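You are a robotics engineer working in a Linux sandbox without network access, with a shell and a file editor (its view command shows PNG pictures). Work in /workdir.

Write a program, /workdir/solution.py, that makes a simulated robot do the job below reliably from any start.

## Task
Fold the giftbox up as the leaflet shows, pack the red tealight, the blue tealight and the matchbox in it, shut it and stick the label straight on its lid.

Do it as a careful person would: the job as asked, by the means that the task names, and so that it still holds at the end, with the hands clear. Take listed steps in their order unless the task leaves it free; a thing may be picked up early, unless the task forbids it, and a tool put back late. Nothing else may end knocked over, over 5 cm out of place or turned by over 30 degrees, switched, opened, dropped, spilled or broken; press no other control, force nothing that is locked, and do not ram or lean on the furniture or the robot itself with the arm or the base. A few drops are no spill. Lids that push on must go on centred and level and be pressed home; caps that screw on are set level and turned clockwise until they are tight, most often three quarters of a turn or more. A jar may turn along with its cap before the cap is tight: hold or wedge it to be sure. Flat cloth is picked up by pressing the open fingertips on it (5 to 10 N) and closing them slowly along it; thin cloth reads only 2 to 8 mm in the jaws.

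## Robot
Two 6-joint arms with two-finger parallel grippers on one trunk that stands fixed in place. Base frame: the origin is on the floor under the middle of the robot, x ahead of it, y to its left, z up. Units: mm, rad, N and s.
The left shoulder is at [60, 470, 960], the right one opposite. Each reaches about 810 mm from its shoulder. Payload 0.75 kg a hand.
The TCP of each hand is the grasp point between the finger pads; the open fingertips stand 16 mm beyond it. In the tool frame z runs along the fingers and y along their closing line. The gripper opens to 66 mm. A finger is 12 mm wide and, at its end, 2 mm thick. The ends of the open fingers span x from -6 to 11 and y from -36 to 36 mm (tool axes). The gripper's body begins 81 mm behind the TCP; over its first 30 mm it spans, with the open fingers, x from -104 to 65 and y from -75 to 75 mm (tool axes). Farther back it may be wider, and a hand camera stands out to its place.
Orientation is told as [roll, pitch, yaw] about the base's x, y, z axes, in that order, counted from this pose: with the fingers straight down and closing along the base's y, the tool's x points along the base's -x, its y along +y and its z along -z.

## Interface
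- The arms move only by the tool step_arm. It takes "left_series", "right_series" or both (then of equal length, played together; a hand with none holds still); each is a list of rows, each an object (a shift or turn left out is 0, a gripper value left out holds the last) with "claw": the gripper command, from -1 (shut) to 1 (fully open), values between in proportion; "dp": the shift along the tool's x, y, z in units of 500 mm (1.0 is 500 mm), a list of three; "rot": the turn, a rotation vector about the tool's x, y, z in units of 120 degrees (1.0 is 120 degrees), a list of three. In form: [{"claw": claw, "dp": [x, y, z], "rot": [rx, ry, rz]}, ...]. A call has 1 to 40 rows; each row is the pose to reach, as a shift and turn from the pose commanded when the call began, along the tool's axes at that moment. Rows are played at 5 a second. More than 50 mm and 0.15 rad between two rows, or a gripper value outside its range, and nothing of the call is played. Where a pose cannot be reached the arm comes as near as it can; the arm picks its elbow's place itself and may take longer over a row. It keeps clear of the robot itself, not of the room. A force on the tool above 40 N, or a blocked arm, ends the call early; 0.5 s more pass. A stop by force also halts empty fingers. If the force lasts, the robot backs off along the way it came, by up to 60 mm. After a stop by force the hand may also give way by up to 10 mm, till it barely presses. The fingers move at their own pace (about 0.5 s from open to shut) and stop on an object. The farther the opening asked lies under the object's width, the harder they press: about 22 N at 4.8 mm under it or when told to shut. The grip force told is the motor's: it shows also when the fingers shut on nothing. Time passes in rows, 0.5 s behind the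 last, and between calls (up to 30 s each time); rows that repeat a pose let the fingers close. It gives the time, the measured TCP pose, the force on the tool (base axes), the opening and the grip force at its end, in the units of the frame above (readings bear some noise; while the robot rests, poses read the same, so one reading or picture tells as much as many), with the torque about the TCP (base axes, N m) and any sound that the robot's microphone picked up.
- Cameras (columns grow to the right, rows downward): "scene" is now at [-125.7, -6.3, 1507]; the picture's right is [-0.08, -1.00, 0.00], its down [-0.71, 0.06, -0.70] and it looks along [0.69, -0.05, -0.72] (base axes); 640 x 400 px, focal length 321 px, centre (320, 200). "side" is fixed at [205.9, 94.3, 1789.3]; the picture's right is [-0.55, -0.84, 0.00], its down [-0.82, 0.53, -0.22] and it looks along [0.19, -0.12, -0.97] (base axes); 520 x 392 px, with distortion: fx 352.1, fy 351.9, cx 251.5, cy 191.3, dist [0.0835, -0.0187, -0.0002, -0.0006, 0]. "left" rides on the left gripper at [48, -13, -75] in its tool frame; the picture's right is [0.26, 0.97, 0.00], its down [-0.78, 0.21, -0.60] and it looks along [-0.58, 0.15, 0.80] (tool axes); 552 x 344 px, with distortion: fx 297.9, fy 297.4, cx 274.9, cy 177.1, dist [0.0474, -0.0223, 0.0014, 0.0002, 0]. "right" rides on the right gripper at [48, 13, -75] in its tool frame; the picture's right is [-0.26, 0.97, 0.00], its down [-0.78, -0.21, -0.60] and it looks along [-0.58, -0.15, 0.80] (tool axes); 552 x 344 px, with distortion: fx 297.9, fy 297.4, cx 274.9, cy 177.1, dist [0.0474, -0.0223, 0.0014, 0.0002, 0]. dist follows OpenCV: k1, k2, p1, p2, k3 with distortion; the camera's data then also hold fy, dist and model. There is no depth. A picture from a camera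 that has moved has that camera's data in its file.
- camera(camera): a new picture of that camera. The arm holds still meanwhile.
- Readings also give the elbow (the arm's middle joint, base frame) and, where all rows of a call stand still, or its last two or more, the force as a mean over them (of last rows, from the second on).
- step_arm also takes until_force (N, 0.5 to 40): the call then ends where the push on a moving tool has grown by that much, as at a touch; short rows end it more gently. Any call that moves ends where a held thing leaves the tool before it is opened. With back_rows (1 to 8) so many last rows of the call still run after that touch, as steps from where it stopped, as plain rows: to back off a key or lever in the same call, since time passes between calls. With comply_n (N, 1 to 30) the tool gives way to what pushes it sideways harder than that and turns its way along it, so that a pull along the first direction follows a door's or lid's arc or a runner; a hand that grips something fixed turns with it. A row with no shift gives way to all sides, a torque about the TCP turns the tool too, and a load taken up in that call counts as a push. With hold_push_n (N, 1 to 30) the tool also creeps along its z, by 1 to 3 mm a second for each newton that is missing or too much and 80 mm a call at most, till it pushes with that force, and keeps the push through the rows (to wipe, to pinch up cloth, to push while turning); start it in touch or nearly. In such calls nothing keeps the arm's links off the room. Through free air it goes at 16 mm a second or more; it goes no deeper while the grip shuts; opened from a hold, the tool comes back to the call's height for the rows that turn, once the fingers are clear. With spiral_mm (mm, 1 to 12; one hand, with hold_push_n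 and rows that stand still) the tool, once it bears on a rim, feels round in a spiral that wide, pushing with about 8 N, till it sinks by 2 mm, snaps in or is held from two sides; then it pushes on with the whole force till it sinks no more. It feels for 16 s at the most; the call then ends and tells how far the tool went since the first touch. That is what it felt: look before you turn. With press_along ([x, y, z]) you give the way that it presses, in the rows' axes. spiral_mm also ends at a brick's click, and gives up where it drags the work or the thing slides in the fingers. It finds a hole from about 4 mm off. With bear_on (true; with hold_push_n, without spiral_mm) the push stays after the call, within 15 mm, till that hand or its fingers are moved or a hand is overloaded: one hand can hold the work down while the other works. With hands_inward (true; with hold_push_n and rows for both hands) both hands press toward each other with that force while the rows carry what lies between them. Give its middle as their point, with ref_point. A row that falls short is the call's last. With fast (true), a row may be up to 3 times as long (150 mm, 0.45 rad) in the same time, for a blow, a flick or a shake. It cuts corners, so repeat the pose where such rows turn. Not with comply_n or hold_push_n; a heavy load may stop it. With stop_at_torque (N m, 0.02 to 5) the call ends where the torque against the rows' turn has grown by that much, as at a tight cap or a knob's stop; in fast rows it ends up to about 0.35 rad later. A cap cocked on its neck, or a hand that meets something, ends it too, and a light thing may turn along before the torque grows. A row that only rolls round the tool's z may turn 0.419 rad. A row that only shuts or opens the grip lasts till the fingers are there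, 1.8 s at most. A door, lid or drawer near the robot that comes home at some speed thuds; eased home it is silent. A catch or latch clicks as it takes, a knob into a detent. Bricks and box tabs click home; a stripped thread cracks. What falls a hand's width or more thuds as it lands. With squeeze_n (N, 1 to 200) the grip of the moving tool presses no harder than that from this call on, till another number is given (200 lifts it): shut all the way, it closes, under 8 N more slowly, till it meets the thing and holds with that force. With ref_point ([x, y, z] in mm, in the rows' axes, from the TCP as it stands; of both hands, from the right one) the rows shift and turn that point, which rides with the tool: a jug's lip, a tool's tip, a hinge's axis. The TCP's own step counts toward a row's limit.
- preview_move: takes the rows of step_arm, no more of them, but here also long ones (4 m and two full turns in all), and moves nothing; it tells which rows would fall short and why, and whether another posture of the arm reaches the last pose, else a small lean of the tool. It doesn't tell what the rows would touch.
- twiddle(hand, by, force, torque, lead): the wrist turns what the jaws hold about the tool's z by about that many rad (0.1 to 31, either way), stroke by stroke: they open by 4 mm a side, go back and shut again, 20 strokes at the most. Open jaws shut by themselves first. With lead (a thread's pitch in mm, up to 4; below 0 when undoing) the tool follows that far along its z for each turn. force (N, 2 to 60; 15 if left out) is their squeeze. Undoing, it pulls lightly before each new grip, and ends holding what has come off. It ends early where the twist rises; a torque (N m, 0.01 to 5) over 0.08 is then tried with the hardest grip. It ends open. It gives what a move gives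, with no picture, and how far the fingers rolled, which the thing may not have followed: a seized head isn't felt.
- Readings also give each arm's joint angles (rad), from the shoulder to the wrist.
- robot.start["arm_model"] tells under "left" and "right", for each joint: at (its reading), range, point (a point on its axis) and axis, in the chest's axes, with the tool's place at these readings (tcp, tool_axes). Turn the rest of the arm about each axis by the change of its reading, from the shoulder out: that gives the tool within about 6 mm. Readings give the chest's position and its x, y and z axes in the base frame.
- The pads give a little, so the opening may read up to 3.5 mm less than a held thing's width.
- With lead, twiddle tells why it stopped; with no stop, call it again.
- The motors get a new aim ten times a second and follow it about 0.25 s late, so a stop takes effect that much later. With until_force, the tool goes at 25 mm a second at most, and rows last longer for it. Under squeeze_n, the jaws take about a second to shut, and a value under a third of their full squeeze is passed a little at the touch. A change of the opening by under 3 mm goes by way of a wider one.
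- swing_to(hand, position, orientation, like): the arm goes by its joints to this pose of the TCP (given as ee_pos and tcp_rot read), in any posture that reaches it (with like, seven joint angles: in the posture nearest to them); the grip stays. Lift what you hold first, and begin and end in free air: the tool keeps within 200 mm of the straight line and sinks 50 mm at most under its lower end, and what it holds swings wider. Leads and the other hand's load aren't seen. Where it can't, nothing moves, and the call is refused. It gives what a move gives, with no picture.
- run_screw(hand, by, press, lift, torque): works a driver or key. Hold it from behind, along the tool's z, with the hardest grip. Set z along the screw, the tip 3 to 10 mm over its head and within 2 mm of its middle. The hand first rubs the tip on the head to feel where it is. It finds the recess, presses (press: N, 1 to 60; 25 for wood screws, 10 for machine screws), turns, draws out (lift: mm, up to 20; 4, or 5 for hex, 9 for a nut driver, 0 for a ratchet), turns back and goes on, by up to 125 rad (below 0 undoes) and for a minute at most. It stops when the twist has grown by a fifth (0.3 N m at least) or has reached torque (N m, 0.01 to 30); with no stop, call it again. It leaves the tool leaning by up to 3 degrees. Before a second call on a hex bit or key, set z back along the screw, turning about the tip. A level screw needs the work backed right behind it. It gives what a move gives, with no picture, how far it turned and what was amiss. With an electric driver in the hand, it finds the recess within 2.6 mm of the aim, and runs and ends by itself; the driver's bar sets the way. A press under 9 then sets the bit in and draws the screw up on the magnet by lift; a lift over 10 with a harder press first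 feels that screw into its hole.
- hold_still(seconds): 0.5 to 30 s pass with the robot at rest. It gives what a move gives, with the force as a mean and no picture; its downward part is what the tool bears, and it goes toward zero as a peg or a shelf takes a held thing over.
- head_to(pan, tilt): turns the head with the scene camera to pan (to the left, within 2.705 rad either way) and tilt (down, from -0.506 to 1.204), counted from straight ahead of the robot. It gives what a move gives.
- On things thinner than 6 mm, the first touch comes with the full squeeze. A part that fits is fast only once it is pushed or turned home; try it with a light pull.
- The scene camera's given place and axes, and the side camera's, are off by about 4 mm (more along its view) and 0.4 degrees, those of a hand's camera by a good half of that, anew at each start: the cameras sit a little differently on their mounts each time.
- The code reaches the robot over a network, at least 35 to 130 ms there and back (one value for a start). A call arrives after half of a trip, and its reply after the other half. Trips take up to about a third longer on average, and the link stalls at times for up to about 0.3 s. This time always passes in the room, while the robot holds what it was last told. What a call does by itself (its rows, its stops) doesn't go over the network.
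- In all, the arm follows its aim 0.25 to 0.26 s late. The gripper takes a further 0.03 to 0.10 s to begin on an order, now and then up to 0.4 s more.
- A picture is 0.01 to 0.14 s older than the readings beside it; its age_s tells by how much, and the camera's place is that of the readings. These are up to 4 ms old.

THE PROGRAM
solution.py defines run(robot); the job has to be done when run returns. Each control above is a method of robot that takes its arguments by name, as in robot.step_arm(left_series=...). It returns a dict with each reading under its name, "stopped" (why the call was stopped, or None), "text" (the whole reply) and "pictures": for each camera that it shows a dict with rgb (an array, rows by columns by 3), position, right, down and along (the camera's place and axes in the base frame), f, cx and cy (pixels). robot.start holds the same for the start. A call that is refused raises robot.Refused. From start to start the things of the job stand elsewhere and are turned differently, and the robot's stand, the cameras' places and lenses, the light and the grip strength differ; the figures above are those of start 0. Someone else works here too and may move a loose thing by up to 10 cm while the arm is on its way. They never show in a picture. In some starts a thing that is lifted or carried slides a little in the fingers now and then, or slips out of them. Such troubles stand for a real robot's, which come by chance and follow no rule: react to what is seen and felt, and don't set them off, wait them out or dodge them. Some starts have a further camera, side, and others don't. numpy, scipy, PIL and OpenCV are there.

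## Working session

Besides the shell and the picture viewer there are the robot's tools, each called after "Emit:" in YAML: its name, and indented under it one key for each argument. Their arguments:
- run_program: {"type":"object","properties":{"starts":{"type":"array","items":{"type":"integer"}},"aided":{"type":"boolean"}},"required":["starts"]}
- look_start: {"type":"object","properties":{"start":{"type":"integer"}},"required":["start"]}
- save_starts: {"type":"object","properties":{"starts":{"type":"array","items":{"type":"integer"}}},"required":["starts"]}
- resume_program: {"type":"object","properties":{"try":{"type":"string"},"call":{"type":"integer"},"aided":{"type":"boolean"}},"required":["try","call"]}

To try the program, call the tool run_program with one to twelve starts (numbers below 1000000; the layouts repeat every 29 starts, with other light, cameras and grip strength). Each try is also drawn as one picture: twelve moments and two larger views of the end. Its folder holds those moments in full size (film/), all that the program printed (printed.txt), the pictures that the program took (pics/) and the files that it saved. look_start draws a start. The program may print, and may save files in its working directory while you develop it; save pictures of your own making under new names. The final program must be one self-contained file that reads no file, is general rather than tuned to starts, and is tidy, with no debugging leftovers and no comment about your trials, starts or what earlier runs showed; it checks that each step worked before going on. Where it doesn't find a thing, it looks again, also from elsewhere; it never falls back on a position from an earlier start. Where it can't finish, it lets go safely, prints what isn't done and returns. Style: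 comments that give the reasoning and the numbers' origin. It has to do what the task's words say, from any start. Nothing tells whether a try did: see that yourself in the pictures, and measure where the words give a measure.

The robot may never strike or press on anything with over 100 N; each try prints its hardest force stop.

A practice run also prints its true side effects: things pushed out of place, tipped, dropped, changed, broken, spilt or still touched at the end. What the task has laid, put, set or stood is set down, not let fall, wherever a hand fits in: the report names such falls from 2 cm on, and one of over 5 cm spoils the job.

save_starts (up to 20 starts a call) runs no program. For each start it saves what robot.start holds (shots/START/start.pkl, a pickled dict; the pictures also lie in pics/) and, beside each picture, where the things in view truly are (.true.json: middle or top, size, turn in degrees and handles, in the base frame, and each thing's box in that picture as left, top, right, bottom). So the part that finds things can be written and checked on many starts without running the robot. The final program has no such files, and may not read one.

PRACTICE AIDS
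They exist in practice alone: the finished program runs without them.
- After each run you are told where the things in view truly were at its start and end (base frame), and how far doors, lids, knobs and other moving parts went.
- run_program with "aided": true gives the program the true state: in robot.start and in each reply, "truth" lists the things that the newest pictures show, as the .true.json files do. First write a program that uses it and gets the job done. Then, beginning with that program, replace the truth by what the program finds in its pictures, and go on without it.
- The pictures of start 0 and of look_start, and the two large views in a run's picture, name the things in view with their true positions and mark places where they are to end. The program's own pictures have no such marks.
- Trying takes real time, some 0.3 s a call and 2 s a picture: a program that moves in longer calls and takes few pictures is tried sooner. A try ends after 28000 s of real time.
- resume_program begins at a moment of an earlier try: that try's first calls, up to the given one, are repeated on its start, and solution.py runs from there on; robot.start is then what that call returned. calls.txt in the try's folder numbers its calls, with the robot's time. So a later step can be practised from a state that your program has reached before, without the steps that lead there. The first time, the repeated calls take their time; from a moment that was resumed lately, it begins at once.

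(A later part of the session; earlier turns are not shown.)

View /workdir/pics/a.png

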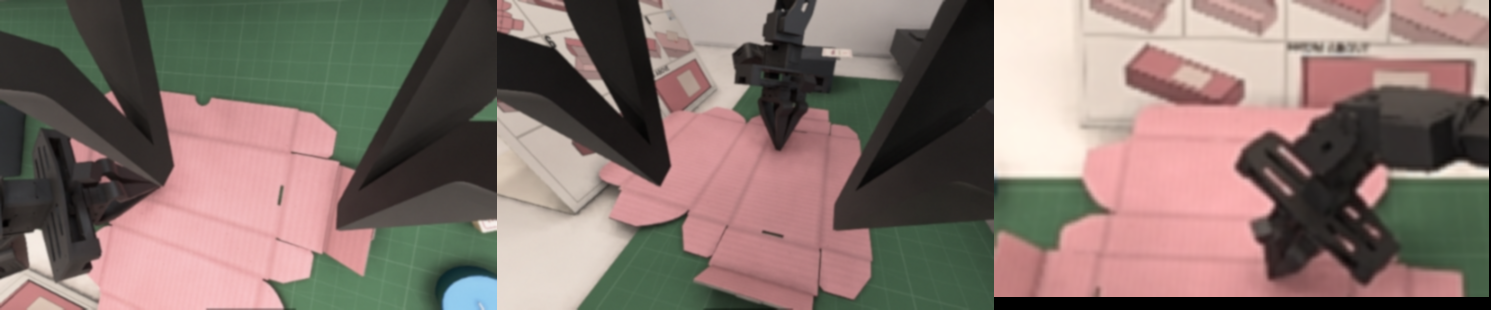

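```bash
cd /workdir; wc -l dev/*.py; cat dev/mk.sh dev/g1.py
```

```text
    62 dev/base0.py
    32 dev/cal4.py
    86 dev/design.py
   244 dev/devlib.py
    39 dev/dry.py
   135 dev/dv.py
    32 dev/e1.py
    17 dev/e10.py
    21 dev/e11.py
    23 dev/e12.py
    28 dev/e13.py
    16 dev/e14.py
    23 dev/e15.py
    39 dev/e16.py
    40 dev/e17.py
    30 dev/e18.py
    30 dev/e19.py
    28 dev/e2.py
    17 dev/e20.py
    26 dev/e21.py
    14 dev/e22.py
    14 dev/e23.py
    39 dev/e24.py
    17 dev/e25.py
    26 dev/e26.py
    25 dev/e27.py
    27 dev/e28.py
    22 dev/e29.py
    15 dev/e3.py
    15 dev/e30.py
    17 dev/e31.py
    21 dev/e32.py
    14 dev/e33.py
     6 dev/e34.py
    11 dev/e35.py
    21 dev/e36.py
    37 dev/e37.py
     6 dev/e38.py
    13 dev/e39.py
    16 dev/e4.py
     7 dev/e40.py
    13 dev/e41.py
    12 dev/e42.py
    22 dev/e43.py
    15 dev/e44.py
    17 dev/e45.py
    22 dev/e46.py
    17 dev/e47.py
    29 dev/e48.py
    24 dev/e49.py
    21 dev/e5.py
    20 dev/e50.py
    35 dev/e51.py
    18 dev/e6.py
    21 dev/e7.py
    21 dev/e8.py
    18 dev/e9.py
     6 dev/ed.py
    14 dev/ev.py
    12 dev/f1.py
    12 dev/f2.py
     5 dev/f3.py
     4 dev/f4.py
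     6 dev/f5.py
    15 dev/f6.py
     5 dev/f7.py
     9 dev/f8.py
    74 dev/fit0.py
    41 dev/fit1.py
     6 dev/g1.py
    17 dev/hull.py
    31 dev/idk.py
    19 dev/idn.py
    17 dev/lab_head.py
    10 dev/lay.py
    38 dev/lib.py
    60 dev/opt.py
   132 dev/p1_kin.py
   104 dev/p2_arm.py
   136 dev/p3_rig.py
   112 dev/p4_shapes.py
    57 dev/p5_strokes.py
   368 dev/p6_sight.py
   165 dev/p6_things.py
   130 dev/p7_room.py
   152 dev/p8_hands.py
   475 dev/p9_fold.py
   129 dev/pa_pack.py
    47 dev/pb_shut.py
    85 dev/pc_label.py
   105 dev/pd_job.py
   116 dev/plan.py
    13 dev/rect.py
    25 dev/sv.py
     8 dev/t.py
     7 dev/t2.py
    11 dev/t_chk.py
    15 dev/util.py
    30 dev/vis.py
  4499 total
#!/bin/bash
cd /workdir/dev; (echo "import os; os.environ[\"OMP_NUM_THREADS\"]=os.environ[\"OPENBLAS_NUM_THREADS\"]=\"1\""; cat p[0-9a-z]_*.py dv.py $1) > ../solution.py; python3 -m py_compile ../solution.py
def run(robot):
    import traceback
    g=Dev(robot); g.quiet=True; t=time.time()
    try: g.run(); g.look(1); print('DONE label',g.inlabel())
    except Exception as e: print('FAILED',g.n,repr(e)[:200],['%s:%d'%(f.function,f.lineno) for f in inspect.trace(0)][2:8])
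    print('n %d robot %.0f cpu %.0f real %.0f'%(g.n,g.reply['time_s'],time.process_time(),time.time()-t))
```

```bash
cd /workdir/dev; cat pd_job.py dv.py
```

```text
# ---------------------------------------------------------------- the job

class Job(Labeller):
    def find_box(self):
        """With both hands out of the scene camera's way."""
        for hand in HANDS:
            self.rest(hand, 190)
        for pan, tilt in ((0, 0.88), (0.25, 0.8), (-0.25, 0.95)):
            self.call("head_to", pan=pan, tilt=tilt)
            view = self.view("scene")
            self.room.box = find_blank(view)
            if self.box is not None:
                return self.find_things(view)
        raise Unfinished("the flat giftbox is nowhere to be seen")

    def survey(self):
        """The blank is the measure for both arms, so it must not have been moved meanwhile."""
        self.find_box()
        for hand in HANDS:
            for _ in range(4):
                before = self.box.frame
                fits = self.calibrate(hand)
                self.find_box()
                if fits and np.abs(apply(self.box.frame - before, [[-150, 0, 0], [150, 0, 0]])).max() < 4:
                    break
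                self.note("RETRY cal", hand, fits)
            else:
                raise Unfinished("the hands' cameras do not agree with the scene camera")

    def lay_out(self):
        """Square to the robot, within both arms' reach, with room for the right hand beside the feeder."""
        x = np.clip(apply(self.box.frame, MIDDLE)[0] - 88, 385, 415)
        place = np.array([x, self.label.frame[1, 3] + 365, -90 * DEG])

        def misplaced():
            off = self.box.place - place
            return max(np.linalg.norm(off[:2]) / 12, abs(wrapped(off[2])) / (3 * DEG))

        for _ in range(7):
            if abs(wrapped(place[2] - self.box.place[2])) < 25 * DEG:
                break
            self.clear_away([place], True)
            self.attempt(self.turn_blank, (place[2] - self.box.place[2]) % (2 * np.pi))
            self.find_box()
        else:
            raise Unfinished("the blank could not be turned round")
        self.clear_away([self.box.place, place], False)
        self.look(-1)
        self.bring([("top", -1), ("inner", -1)], 25, self.crease_flap, -1)
        for n in range(3):
            if misplaced() > 1:
                self.attempt(self.drag_blank, place)
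                self.look(-1)
                self.note("RETRY drag" if misplaced() > 1 else "ok drag", self.box.place - place, wrapped(self.box.place[2] - place[2]) / DEG)
        if misplaced() > 3:
            raise Unfinished("the blank could not be drawn into reach")

    def raise_walls(self):
        self.bring(["front"], 19, self.break_wall, -1, "front")
        self.bring(["back"], 23, self.break_wall, -1, "back")
        self.bring(["front"], 80, self.raise_front, -1)
        self.bring(["back"], 80, self.raise_back, -1)

    def fold_ears(self):
        for side in (-1, 1):
            for name in ("back ear", "front ear"):
                self.bring([(name, side)], 73, self.fold_ear, side, name)

    def fold_sides(self):
        self.bring([("top", 1), ("inner", 1)], 25, self.crease_flap, 1)
        for side in (1, -1):
            creases = [("outer", side), ("top", side), ("inner", side)]
            self.bring(creases[:1], 28, self.raise_outer, side)
            self.bring(creases, 250, self.lock_side, side)
            if "click" not in self.heard:
                self.bring(creases, 250, self.press_home, side)

    def pack_things(self):
        self.look(1)
        for name in SLOTS:
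            thing = self.things[name]
            self.handle(thing, lambda: self.packed(thing), self.pack)

    def shut_box(self):
        side = -1 if self.box.place[1] > 0 else 1
        self.look(-1, HIGH)
        self.bring([("wing", -side)], 78, self.fold_wing, -side)
        self.bring(["tuck"], 58, self.fold_tuck, side)
        self.bring([("wing", side)], 78, self.fold_wing, side)
        self.bring(["lid"], 84, self.shut, side)

    def label_box(self):
        self.look(1)
        self.look(-1)
        self.peel()
        self.stick()
        for hand in HANDS:
            self.rest(hand)

    def run(self):
        for part in (self.survey, self.lay_out, self.raise_walls, self.fold_ears, self.fold_sides, self.pack_things,
                     self.shut_box, self.label_box):
            part()


import pickle, time, sys, types, inspect
np.set_printoptions(linewidth=200,suppress=True,precision=1)
SHORT={'giftbox ':'','right ':'R','left ':'L',' wall':'','outer':'out','inner':'in','front':'f','back':'b',' ear':'ear','lid wing':'wing',' flap':''}
def short(n):
    for a,b in SHORT.items(): n=n.replace(a,b)
    return n
TN={'f':'front','b':'back','lid':'lid','tuck':'tuck'}
for _s,_c in((-1,'L'),(1,'R')):
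    TN.update({_c+'out':('outer',_s),_c+'wall top':('top',_s),_c+'top':('top',_s),_c+'in':('inner',_s),_c+'fear':('front ear',_s),_c+'bear':('back ear',_s),_c+'wing':('wing',_s)})
TOP=[c for c in(globals().get(n) for n in('Job','Labeller','Closer','Packer','Folder')) if c][0]
class Dev(TOP):
    tol=22; use_truth=True; pictures=('scene',); quiet=False; keep=None
    def __init__(s,robot):
        s.n=0; s.truth={}; s.shown={}; s.offset=np.zeros(3); s.worst={}; s.absorb(robot.start); super().__init__(robot)
    def absorb(s,r):
        for t in r.get('truth',[]): s.truth[short(t['name'])]=dict(t,n=s.n)
    def call(s,name,**k):
        r=super().call(name,**k); s.n+=1; s.absorb(r)
        if name=='camera': pickle.dump(dict(n=s.n,looking=getattr(s,'looking',None),laden=set(s.room.laden),where=[f.function for f in inspect.stack(0)[1:7]],things=s.things,pivot=getattr(s,'pivot',None),cam=k['camera'],pic=r['pictures'][k['camera']],arms=s.arms,head=s.head_error,truth=s.truth,box=s.box,offset=s.offset),open('view_%03d.pkl'%s.n,'wb'))
        if r['stopped']:
            open('log.txt','a').write('   STOP %d %s\n'%(s.n,r['stopped'][:110]))
            if not s.quiet or 'left the' not in r['stopped']: s.quiet or print('   STOP',s.n,r['stopped'][:110])
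        for l in r['text'].split('\n'):
            if l.split(':')[0].replace('left_','').replace('right_','') not in('time_s','ee_pos','tcp_rot','contact_force','torque','opening','grasp_force','joint angles','elbow','chest position','chest axes','head pan, tilt','mean force','taken','stops so far') and 'joints allow' not in l and not l.startswith('stopped'): (print if not s.quiet else lambda *a:open('log.txt','a').write(' '.join(map(str,a))+'\n'))('   TEXT',s.n,l[:160])
        return r
    def play(s,paths,*a,**k):
        s.last=list(paths); return super().play(paths,*a,**k)
    def pic(s,*cams):
        for c in cams: s.call('camera',camera=c)
    def tplace(s):
        t=s.truth['giftbox']; return np.r_[apply(s.W(),t['centre'])[:2],t['yaw']*DEG+s.offset[2]]
    def tfolds(s,age=1):
        o={n:s.truth[k]['now'] for k,n in TN.items() if k in s.truth and s.truth[k]['n']>=s.n-age}
        for c in 'LR':
            for k,n,y in((c+'bear','back',46),(c+'fear','front',-46)):
                if TN[k] in o and n not in o and 'pivot' in s.truth[k]:
                    ax=np.array(s.truth[k]['axis']); o[n]=np.degrees(np.arctan2(abs(ax[2]),np.sign(y)*ax[0]*np.sign(ax[2])))
            k=c+'wall top' if c+'wall top' in s.truth else c+'top'; n=TN[c+'out']
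            if TN[k] in o and n not in o and 'pivot' in s.truth[k]:
                t=s.truth['giftbox']; p=rz(-t['yaw']*DEG)@(np.array(s.truth[k]['pivot'])-[*t['centre'][:2],749]); o[n]=np.degrees(np.arctan2(p[2],abs(p[0])-116))
        return {n:a for n,a in o.items() if a<175}
    def changes(s):
        o=[]
        for k,t in s.truth.items():
            if 'now' in t and abs(t['now']-s.shown.get(k,0))>1.5: o.append('%s %.0f'%(k.replace('wall ',''),t['now'])); s.shown[k]=t['now']
        if 'giftbox' in s.truth and s.box is not None:
            d=s.tplace()-s.box.place; d=np.r_[rz(-s.box.place[2])[:2,:2]@d[:2],(d[2]/DEG+180)%360-180]; t=s.truth['giftbox']
            if abs(d).max()>1.2 or t['tilt']: o.append('box off %s t%s'%(d,t['tilt']))
        return ', '.join(sorted(o))
    def note(s,*w,hands=None):
        o='%d %s t%.0f '%(s.n,' '.join(map(str,w)),s.reply['time_s']); B=np.eye(4) if s.box is None else s.box.frame
        for h in hands or getattr(s,'last',[]):
            a=s.arms[h]; o+='%s e%s F%s o%.1f '%(h[0],B[:3,:3].T@-s.miss(h),np.round(B[:3,:3].T@a.force).astype(int),a.opening)
        o+='| '+s.changes(); open('log.txt','a').write(o+'\n')
        if not s.quiet or (w[0].split()[0] in('RETRY','MISHAP','FAR','SLID')): print(o[:230])
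    def sync(s,n0):
        F=s.tfolds(s.n-n0); d=s.tplace()-s.box.place; far=np.abs(d)[:2].max()>8
        if far: s.note('FAR')
        s.box.place[:]=s.tplace(); s.set_folds(F); s.save()
    def look(s,side,target=LOW,doubtful=()):
        s.looking=dict(side=side,target=target,doubtful=doubtful,first=s.n)
        if not s.use_truth: return super().look(side,target,doubtful)
        n0=s.n; s.observe(side,target); s.note('look:',hands=[]); s.sync(n0)
    def glance(s,*hands):
        s.looking=dict(side=0,target=None,doubtful=(),first=s.n)
        if not s.use_truth: return super().glance(*hands)
        n0=s.n; s.pic('scene',*hands); s.note('glance:',hands=[]); s.sync(n0)
    def save(s,name='state'):
        d={k:v for k,v in s.__dict__.items() if k not in('robot','log','reply') and not callable(v)}
        pickle.dump(d,open('%s_%d.pkl'%(name,s.n),'wb'))
    def load(s,path):
        s.__dict__.update(pickle.load(open('/workdir/runs/'+path,'rb')))
        if not hasattr(s.room,'laden'): s.room.laden=set()
        for a in s.arms.values(): a.band=np.clip(a.band,.6*a.BAND,1.5*a.BAND)
        return s
    def W(g):
        c=getattr(g,'pivot',np.array([386.4,-19,0])); return frame(rz(g.offset[2]),c+[*g.offset[:2],0])@frame(p=-c)
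    def tframe(g,k):
        t=g.truth[k]; return g.W()@frame(rz(t['yaw']*DEG),[*t['centre'][:2],t['centre'][2]-t['size'][2]/2])
    def true_things(g):
        T=g.truth
        if 'label' in T: F=g.tframe('label'); g.room.solids['feeder']=apply(frame(F[:3,:3],(*F[:2,3],MAT)),np.vstack([shell((-60,60),(-7,111),(0,75)),shell((-38,38),(-31,0),(70,77))]))
        for k in(RED,BLUE,MATCHBOX):
            if k in T: g.true_thing(k)
    def true_thing(g,k):
        t=g.things.setdefault(k,Thing(k,np.zeros(4))); L=set(g.room.laden); g.room.put(LEFT,t,g.tframe(k)@frame(rz(np.pi/2))); g.room.laden=L
    def find_things(g,view):
        t=g.truth['giftbox']; g.pivot=np.r_[t['centre'][:2],0]; old=g.offset.copy(); g.offset=g.box.place-[*t['centre'][:2],t['yaw']*DEG]; g.offset[2]=(g.offset[2]+np.pi)%(2*np.pi)-np.pi
        g.note('offset',g.offset*[1,1,1/DEG]); g.true_things(); g.label=types.SimpleNamespace(frame=g.tframe('label'))
        x,y=np.arange(200,700,8.),np.arange(0,560,8.); m=from_above(view,view.magenta<-.25,MAT,x,y)>.5
        m=cv2.fillConvexPoly(np.zeros(m.shape,np.uint8),cv2.convexHull(np.argwhere(m)[:,::-1].astype(np.int32)),1)
        i,j=np.nonzero(ndimage.distance_transform_edt(m)*8>30); g.board=np.c_[x[i],y[j]]
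    def look_at_label(g): g.label_views(); g.label.frame=g.tframe('label')
    def look_at_held(g): g.pic(LEFT,RIGHT,'scene'); g.note('label',g.inlabel())
    def inlabel(g):
        F=inverse(frame(rz(g.tplace()[2]),[*g.tplace()[:2],MAT]))@g.tframe('label'); return '%s yaw %.1f tilt %s size %s'%(F[:3,3],np.arctan2(F[1,0],F[0,0])/DEG,g.truth['label']['tilt'],g.truth['label']['size'])
    def look_at(g,t):
        g.pic(LEFT); k=t.name
        if g.truth[k]['n']<g.n: return False
        g.true_thing(k); return True
    def look_at_load(g,t,grip):
        g.pic(LEFT); want=g.arms[LEFT].pose@inverse(grip); d=g.tframe(t.name)[:3,3]-want[:3,3]
        g.note('SLID' if np.abs(d).max()>4 else 'load',t.name,g.arms[LEFT].pose[:3,:3].T@d,'tilt',g.truth[t.name]['tilt'])
        return shifted(grip,-want[:3,:3].T@d) if np.abs(d).max()>4 else grip
    def inbox(g):
        B=frame(rz(g.tplace()[2]),[*g.tplace()[:2],MAT])
        for k in g.things:
            F=inverse(B)@g.tframe(k); print('   ',k,F[:3,3],'yaw %.0f tilt'%(np.arctan2(F[1,0],F[0,0])/DEG),g.truth[k]['tilt'],'age',g.n-g.truth[k]['n'])
def gaps(g,hand,T,o,angles,name=None):
    out={}; P=panel_poses(angles,g.box.frame); C={n:apply(P[n],PANEL_POINTS[n]) for n in P}
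    C['other']=g.room.obstacles(hand,box=False,without=list(g.room.solids)); C.update(g.room.solids)
    for n,p in C.items():
        p=((p-T[:3,3])@T[:3,:3]).astype(np.float32); p=p[(np.abs(p-[-20,0,-100])<[115,100,140]).all(1)]
        if len(p): out[n]=min(body_distance(hand,p).min(),99 if name and n in name else finger_distance(p,o).min())-1
    pts=apply(T,hand_shell(hand,o)); out['deck']=np.max(pts[:,::2]-DECK,axis=1).min()-10; out['mat']=pts[:,2].min()-MAT
    out['strain']=10-10*strain(g.arms[hand],T)
    return out
def overlay(model,view,reach=3,S=1.0,flip=False):
    im=cv2.resize(view.rgb.clip(0,255).astype(np.uint8)[:,:,::-1],None,fx=S,fy=S,interpolation=cv2.INTER_CUBIC)
    _,_,uv,_,backed=model.edges(view); m=model.match(view,reach); ok=(m.weight>0)&(abs(m.misses(model.poses()))<1.5)
    for p,b,o,e in zip(uv,backed,ok,m.expected):
        c=(128,128,128) if not e else ((255,255,0) if b else (0,255,255)) if o else ((255,0,0) if b else (0,0,255))
        cv2.circle(im,tuple(np.round(((p+.5)*S-.5)*8).astype(int)),8,c,-1,cv2.LINE_AA,3)
    return im[::-1,::-1].copy() if flip else im
def tile(ims,cols,out='/workdir/pics/a.png'):
    H=max(i.shape[0] for i in ims);W=max(i.shape[1] for i in ims); M=np.zeros((H*((len(ims)+cols-1)//cols),W*cols,3),np.uint8)
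    for k,i in enumerate(ims): M[k//cols*H:k//cols*H+i.shape[0],k%cols*W:k%cols*W+i.shape[1]]=i
    cv2.imwrite(out,M)
_cm=camera_mount
def camera_mount(hand,reply): return _cm(hand,reply) if hand in reply['pictures'] else None
_m=types.ModuleType('devsol'); sys.modules['devsol']=_m
for _k,_v in list(globals().items()):
    if isinstance(_v,type) and _v.__module__==globals().get('__name__','builtins'): _v.__module__='devsol'; setattr(_m,_k,_v)
```

```bash
cd /workdir/dev; cat p6_sight.py
```

```text
# ---------------------------------------------------------------- seeing

MAT = 748.0                              # height of the green board's top over the floor
AHEAD = rz(-90 * DEG)                    # box axes when its front faces the robot


def camera_pose(picture):
    axes = Rotation.from_matrix(np.array([picture["right"], picture["down"], picture["along"]]).T)
    return frame(axes.as_matrix(), picture["position"])


def ramp(values, start, end):
    return np.clip((values - start) / (end - start), 0, 1)


def sample(image, uv, border=0):
    """An image's values at the pixel positions uv (rows by columns by 2)."""
    return cv2.remap(image, uv.astype(np.float32), None, cv2.INTER_LINEAR, borderValue=border)


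class View:
    """One picture, sorted by colour. `place()` gives the camera's pose by the present calibration.

    log(R B / G^2) hardly changes with light or colour cast: it is 0.35 on the pink card, -0.6 on
    the green mat, 1.3 on the red tealight and 0 on all that is white, grey or black.
    """

    def __init__(self, picture, place):
        self.place, self.slopes = place, {}
        self.lens = np.array([picture["f"], picture.get("fy", picture["f"])])
        self.centre = np.array([picture["cx"], picture["cy"]])
        self.dist = np.array(picture.get("dist", np.zeros(5)), float)
        self.rgb = cv2.GaussianBlur(picture["rgb"].astype(np.float32), (0, 0), 0.7)
        red, green, blue = np.log(self.rgb + 3).transpose(2, 0, 1)
        self.magenta, self.warmth = red + blue - 2 * green, red - blue
        least = np.interp(self.rgb[..., 0], [235, 250], [0.17, 0.06])                   # overexposed card pales
        self.card = (self.magenta > least) & (self.magenta < 0.8) & (self.rgb[..., 0] > 80)
        self.blind = (self.rgb.max(2) < 95) & (self.magenta > -0.25) & ~self.card       # robot, feeder
        self.mat = self.magenta < -0.3
        # What each pixel says for (1) or against the box showing there; the box has white flowers, but no green.
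        self.says = np.where(self.card, 1, np.where(self.mat, -1, -0.3 * ~self.blind)).astype(np.float32)
        self.pale = (ramp(self.rgb[..., 1], 110, 135) * (np.abs(self.magenta) < 0.22) * (np.abs(self.warmth - 0.1) < 0.35)
                     * ~self.card)                                                      # table, label, matchbox

    def pixels(self, points):
        """Where points, given in the camera's axes, show in the picture."""
        x, y = np.moveaxis(np.clip(points[..., :2] / np.maximum(points[..., 2:], 1), -1.6, 1.6), -1, 0)
        k1, k2, p1, p2, k3 = self.dist
        r = np.minimum(x * x + y * y, 1.6)                  # the lens model holds within the picture only
        gain = 1 + r * (k1 + r * (k2 + r * k3))
        return np.stack([x * gain + 2 * p1 * x * y + p2 * (r + 2 * x * x),
                         y * gain + 2 * p2 * x * y + p1 * (r + 2 * y * y)], -1) * self.lens + self.centre

    def project(self, points):
        return self.pixels(apply(inverse(self.place()), points))

    def rays(self, uv):
        flat = cv2.undistortPoints(((uv - self.centre) / self.lens).reshape(-1, 1, 2), np.eye(3), self.dist)
        return np.c_[flat[:, 0], np.ones(len(flat))]

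    def hide(self, solid):
        """Disregard what a convex solid (corners in the camera's axes) covers."""
        points = np.vstack([np.linspace(a, b, 8) for a in solid for b in solid])
        uv = self.pixels(points[points[:, 2] > 8])
        mask = cv2.fillConvexPoly(np.zeros(self.card.shape, np.uint8), cv2.convexHull(uv.astype(np.int32)), 1)
        mask = (cv2.dilate(mask, np.ones((13, 13), np.uint8)) > 0) & (self.rgb.max(2) < 125)
        self.blind |= mask
        self.card &= ~mask
        self.says[mask] = 0

    def find_edges(self, uv, normal, reach, fits, channel=0):
        """From each point, the way along its normal to the nearest edge that `fits` (nan if none).

        `fits` is given a function that samples an image so many pixels beyond the candidates.
        """
        steps = np.arange(-reach - 1, reach + 2)
        line = uv[:, None] + steps[:, None] * normal[:, None]
        if channel not in self.slopes:
            self.slopes[channel] = np.dstack([cv2.Sobel(self.rgb[..., channel], cv2.CV_32F, 1 - k, k) / 8 for k in (0, 1)])
        slope = sample(self.slopes[channel], line)
        across = np.abs((slope * normal[:, None]).sum(2))
        good = (across > 0.8 * np.linalg.norm(slope, axis=2)) & (across > 1.5 + 0.012 * sample(self.rgb, line)[..., channel])
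        good &= fits(lambda image, by, border=0: sample(image.astype(np.float32), line + by * normal[:, None], border))
        before, peak, after = across[:, :-2], across[:, 1:-1], across[:, 2:]
        good = good[:, 1:-1] & (peak > before) & (peak >= after)
        good &= peak > 0.4 * ndimage.maximum_filter1d(peak * good, 9, axis=1)
        exact = steps[1:-1] + 0.5 * (before - after) / np.minimum(before - 2 * peak + after, -1e-6)
        best = np.where(good, np.abs(exact), np.inf).argmin(1)
        rows = np.arange(len(uv))
        return np.where(good[rows, best], exact[rows, best], np.nan)

    def sight_planes(self, uv, normal):
        """Normals of the planes through the camera and the edges that run through uv."""
        planes = np.cross(self.rays(uv), self.rays(uv + normal @ [[0, 1], [-1, 0]]))
        return planes * self.lens[0] / np.linalg.norm(planes[:, :2], axis=1)[:, None]


def rim_samples():
    """Points 4 mm apart on all panels' rims: the panel's number, the point, the way outward."""
    rows = []
    for number, (_, _, _, outline) in enumerate(PANELS.values()):
        corners = np.array(outline, float)
        for a, b in zip(corners, np.roll(corners, -1, 0)):
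            count = int(np.linalg.norm(b - a) / 4)
            outward = unit([b[1] - a[1], a[0] - b[0]]) if count else np.zeros(2)
            outward *= np.sign(outward @ (a - corners.mean(0)))
            rows += [(number, *(a + (b - a) * (k + 0.5) / count), *outward) for k in range(count)]
    rows = np.array(rows)
    x, y = np.abs(rows[:, 1]), rows[:, 2]
    rows = rows[~((x < 13) & (y < -90)) & ~((x > 210) & (np.abs(y) < 13))]       # the thumb notch, the tabs
    flat = np.zeros(len(rows))
    return rows[:, 0].astype(int), np.c_[rows[:, 1:3], flat], np.c_[rows[:, 3:5], flat]


NAMES = list(PANELS)
RIM_PANEL, RIM_POINT, RIM_OUTWARD = rim_samples()
COARSE_OUTLINES = [np.insert(along_outline(panel[3], 25), 2, CARD / 2, 1) for panel in PANELS.values()]
PANEL_SIDES = [ConvexHull(panel[3]).equations for panel in PANELS.values()]


class Box:
    """The giftbox as last seen: `place` (x, y, yaw) on the mat and the angles of its creases."""

    def __init__(self, place):
        self.place = np.array(place, float)
        self.folds = np.zeros(len(NAMES))

    def __getitem__(self, name):
        return self.folds[NAMES.index(name)]

    def __setitem__(self, name, angle):
        self.folds[NAMES.index(name)] = angle

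    @property
    def angles(self):
        return dict(zip(NAMES, self.folds))

    @property
    def frame(self):
        return frame(rz(self.place[2]), [*self.place[:2], MAT])

    def poses(self):
        return np.array(list(panel_poses(self.angles, self.frame).values()))

    def edges(self, view):
        """Rim points that the view can show: panel, point, pixel, normal, and if card lies behind."""
        poses = inverse(view.place()) @ self.poses()
        R, origin = poses[RIM_PANEL, :3, :3], poses[RIM_PANEL, :3, 3]
        point, outward = np.einsum("nij,nj->ni", R, RIM_POINT) + origin, np.einsum("nij,nj->ni", R, RIM_OUTWARD)
        along = np.cross(R[:, :, 2], outward)
        aside = np.cross(along, point)
        aside *= (np.sign((aside * outward).sum(1) + 1e-9) / np.linalg.norm(aside, axis=1))[:, None]
        # Of the card's two faces, the one whose rim shows farther out makes the edge.
        upper = CARD * ((aside * R[:, :, 2]).sum(1) > 0)[:, None]
        point = point + upper * R[:, :, 2]
        uv = view.pixels(point)
        normal = (view.pixels(point + along) - uv) @ [[0, 1], [-1, 0]]
        length = np.linalg.norm(normal, axis=1)
        normal *= (np.sign(((view.pixels(point + aside) - uv) * normal).sum(1)) / np.maximum(length, 1e-9))[:, None]
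        beyond = point + 2.5 * aside
        first = np.full(len(point), np.inf)                 # depth of the first card on the ray just beyond the rim
        for pose, sides in zip(poses, PANEL_SIDES):
            eye, ray = -pose[:3, 3] @ pose[:3, :3], beyond @ pose[:3, :3]
            share = (CARD / 2 - eye[2]) / np.where(np.abs(ray[:, 2]) < 1e-6, 1e-6, ray[:, 2])
            hit = ((eye[:2] + share[:, None] * ray[:, :2]) @ sides[:, :2].T + sides[:, 2]).max(1) < 0.5
            flush = np.abs(eye[2] + point @ pose[:3, 2] - CARD / 2) < 4      # the card runs on: no edge shows
            first = np.where(hit & (share > 0), np.minimum(first, share * point[:, 2] * ~flush), first)
        keep = (point[:, 2] > 30) & (first > point[:, 2] + 9) & (length * point[:, 2] > 0.25 * view.lens[0])
        keep &= (uv > 5).all(1) & (uv < np.array(view.card.shape[::-1]) - 6).all(1)
        return RIM_PANEL[keep], (RIM_POINT + upper * [0, 0, 1])[keep], uv[keep], normal[keep], np.isfinite(first[keep])

    def cover(self, view):
        """The card-coloured area (mm2) within the box's outline in a picture, less the area that is not."""
        poses, mask = inverse(view.place()) @ self.poses(), np.zeros(view.card.shape, np.uint8)
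        for pose, outline in zip(poses, COARSE_OUTLINES):
            points = apply(pose, outline)
            if (points[:, 2] > 20).sum() > 2:
                cv2.fillPoly(mask, [np.rint(8 * view.pixels(points[points[:, 2] > 20])).astype(np.int32)], 1, shift=3)
        return cv2.sumElems(view.says * mask)[0] * (np.linalg.norm(poses[0, :3, 3]) / view.lens[0]) ** 2

    def match(self, view, reach):
        """Pair the rim points with edges in the picture."""
        panel, point, uv, normal, backed = self.edges(view)
        if not len(uv):
            return Match(view, panel, point, point, np.zeros(0), np.zeros(0))

        def fits(at):
            return ((at(view.card, -2.5) > 0.6) & (at(view.blind, 3, 1) < 0.3)
                    & ((at(view.card, 2.5) > 0.5) == backed[:, None]))

        way = view.find_edges(uv, normal, reach, fits)
        hidden = sample(view.blind.astype(np.float32), uv[:, None] + np.array([[-3], [3]]) * normal[:, None]).max(1) > 0.3
        # Card against card shows only by shading, and by either face's rim: it counts for less.
        weight = np.where(backed, 0.3, 1.0)
        planes = view.sight_planes(uv + np.nan_to_num(way)[:, None] * normal, normal)
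        return Match(view, panel, point, planes, weight * np.isfinite(way), weight * ~hidden)


class Match:
    """Model points and the planes of sight that they should lie in."""

    def __init__(self, view, panel, point, planes, weight, expected):
        self.view, self.panel, self.point, self.planes = view, panel, point, planes
        self.weight, self.expected = weight, expected

    def misses(self, poses):
        """In pixels."""
        poses = (inverse(self.view.place()) @ poses)[self.panel]
        seen = np.einsum("nij,nj->ni", poses[:, :3, :3], self.point) + poses[:, :3, 3]
        return (seen * self.planes).sum(1) / seen[:, 2]


def fit(model, views, unknowns, reaches=(20, 12, 6, 4, 3)):
    """Adjust unknowns until the model's edges lie on the pictures' edges.

    An unknown is (array, expected value, spread); the array is changed in place, except where
    the spread is 0. Returns the last matches.
    """
    free = [(array, k, mean[k], spread[k]) for array, mean, spread in unknowns for k in np.flatnonzero(spread)]
    for reach in reaches:
        matches = [model.match(view, reach) for view in views]
        # Neighbouring points share their errors, so ten of them count as one of 1 px.
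        weight = np.concatenate([match.weight for match in matches]) / 10

        def misses():
            poses = model.poses()
            return np.concatenate([match.misses(poses) for match in matches])

        miss, slopes = misses(), []
        for array, k, _, spread in free:
            array[k] += 0.01 * spread
            slopes.append((misses() - miss) / 0.01)
            array[k] -= 0.01 * spread
        slopes = np.array(slopes)
        off, step = np.array([(array[k] - mean) / spread for array, k, mean, spread in free]), np.zeros(len(free))
        for scale in np.array([1, 0.5, 0.3, 0.3]) * reach:
            weighted = slopes * weight / (1 + ((miss + step @ slopes) / scale) ** 2)
            step = -np.linalg.solve(weighted @ slopes.T + np.eye(len(free)), weighted @ miss + off)
        for (array, k, _, spread), change in zip(free, step):
            array[k] += change * spread
    return matches


def agreement(model, matches, within=1.5):
    """The share of the edges that should show which do show where the model has them."""
    poses = model.poses()
    found = sum((match.weight * (np.abs(match.misses(poses)) < within)).sum() for match in matches)
    return found / max(sum(match.expected.sum() for match in matches), 10)


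def merit(box, views):
    """How well the pictures bear the model out, in rim points; 100 mm2 of area count as one."""
    poses, total = box.poses(), 0
    for view in views:
        match = box.match(view, 3)
        total += match.weight @ np.maximum(0, 1 - (match.misses(poses) / 2.5) ** 2) - 0.5 * match.expected.sum()
        total += box.cover(view) / 100
    return total


def crease_states():
    """Groups of creases, each with the states from which a search for its angles sets out."""
    groups = {(name,): np.arange(low, high, step)[:, None] for name, low, high, step in (
        ("back", 0, 130, 10), ("front", 0, 130, 14), ("lid", -5, 100, 10), ("tuck", 0, 120, 16))}
    for s in (-1, 1):
        groups.update({((name, s),): np.arange(-40, 125, 16)[:, None] for name in ("front ear", "back ear", "wing")})
        groups[("outer", s), ("top", s), ("inner", s)] = np.array([
            (0, 0, 0), (5, 12, 5), (3, 30, 8), (10, 55, 20), (25, 30, 10), (42, 32, 8), (55, 40, 15), (52, 55, 42),
            (70, 65, 45), (85, 75, 70), (90, 90, 90)])
    return groups


CREASE_STATES = crease_states()


def locate(box, views, doubtful=()):
    """Bring the model up to date from pictures. Returns the agreement.

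    Creases that are `doubtful`, or whose panels do not show where they should, are sought over
    their whole range; another state is believed only if it is clearly better than the expected one.
    """
    def refine(names, reaches):
        spread = np.array([12.0 if name in names else 4.0 * (name != "floor") for name in NAMES])
        return fit(box, views, [(box.place, box.place.copy(), np.array([6, 6, 2.5 * DEG])),
                                (box.folds, box.folds.copy(), spread)], reaches)

    expected = box.place.copy(), box.folds.copy()
    matches = refine(doubtful, (12, 7, 4, 3))
    if agreement(box, matches) < 0.6:
        first = merit(box, views), box.place.copy(), box.folds.copy()
        box.place[:], box.folds[:] = expected
        slide(box, views[0])
        refine(doubtful, (25, 12, 7, 4, 3))
        if merit(box, views) < first[0]:
            _, box.place[:], box.folds[:] = first
    for names, states in CREASE_STATES.items():
        numbers, poses = [NAMES.index(name) for name in names], box.poses()
        shown, due = 0, 0
        for view in views:
            match = box.match(view, 3)
            own = np.isin(match.panel, numbers)
            shown, due = shown + match.weight @ (own & (np.abs(match.misses(poses)) < 2)), due + match.expected @ own
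        if not set(names) & set(doubtful) and shown > 0.5 * due - 3:
            continue
        best = merit(box, views) + 8, box.folds.copy()
        for state in states:
            box.folds[numbers] = state
            fit(box, views, [(box.folds, box.folds.copy(), 8.0 * np.isin(range(len(NAMES)), numbers))], (9, 4))
            best = max(best, (merit(box, views), box.folds.copy()), key=lambda choice: choice[0])
        box.folds[:] = best[1]
    return agreement(box, refine((), (5, 3)))


def slide(box, view):
    """Seek a box that has been moved: slide and turn its shape over the card-coloured part of a picture."""
    points = np.vstack([apply(pose, PANEL_POINTS[name]) for name, pose in panel_poses(box.angles).items()])
    points = points[np.unique(np.floor(points / 22), axis=0, return_index=True)[1]]
    shifts = np.stack(np.meshgrid(*[np.arange(-120, 121, 6)] * 2, [0]), -1).reshape(-1, 1, 3)
    says, best = cv2.GaussianBlur(view.says, (0, 0), 1.5), (-np.inf, None)
    for by in np.arange(-30, 31, 5) * DEG:
        scores = sample(says, view.project(apply(box.frame @ frame(rz(by)), points) + shifts)).mean(1)
        if scores.max() > best[0]:
            best = scores.max(), box.place + [*shifts[scores.argmax(), 0, :2], by]
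    box.place[:] = best[1]


def from_above(view, image, height, x, y, border=0):
    """An image laid on the level plane at `height`: rows follow the base's x, columns its y."""
    grid = np.stack(np.meshgrid(x, y, [height], indexing="ij"), -1)[:, :, 0]
    return sample(image.astype(np.float32), view.project(grid), border)


def find_blank(view):
    """The flat blank, by sliding its shape over the card-coloured part of the table, or None."""
    cell = 4.0
    x, y = np.arange(0, 900, cell), np.arange(-600, 600, cell)
    seen = from_above(view, np.where(view.card, 1, np.where(view.blind, 0, -1)), MAT + CARD, x, y)
    best = (0, None)
    for yaw in np.arange(-180, 180, 4) * DEG:
        shape = np.zeros((141, 141), np.float32)
        for _, _, _, outline in PANELS.values():
            cv2.fillConvexPoly(shape, np.rint(np.array(outline) @ rz(yaw)[1::-1, :2].T / cell + 70).astype(np.int32), 1)
        scores = cv2.matchTemplate(seen, 2 * shape - cv2.dilate(shape, np.ones((9, 9))), cv2.TM_CCORR) / shape.sum()
        row, column = np.unravel_index(scores.argmax(), scores.shape)
        if scores.max() > best[0]:
            best = (scores.max(), (x[row + 70], y[column + 70], yaw))
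    if best[0] < 0.6:
        return None
    box = Box(best[1])
    fit(box, [view], [(box.place, box.place.copy(), np.array([10, 10, 5 * DEG]))], (6, 4, 3, 2))
    return box


def hand_view(arm, picture):
    q = arm.q.copy()
    view = View(picture, lambda: arm.camera_at(q))
    finger = np.maximum(FINGER.corners, [-99, -99, -55]) + [0, arm.opening / 2, 0]
    for side in (1, -1):
        view.hide(apply(inverse(arm.mount), finger * [1, side, 1]))
    return view


def camera_mount(hand, reply):
    """The hand camera's pose in tool axes, as the robot tells it."""
    axes = Rotation.from_euler("xyz", reply[hand + "_tcp_rot"]).as_matrix() @ DOWN
    return frame(axes.T @ camera_pose(reply["pictures"][hand])[:3, :3], [47.8, 12.8 * MIRROR[hand], -74.4])
```

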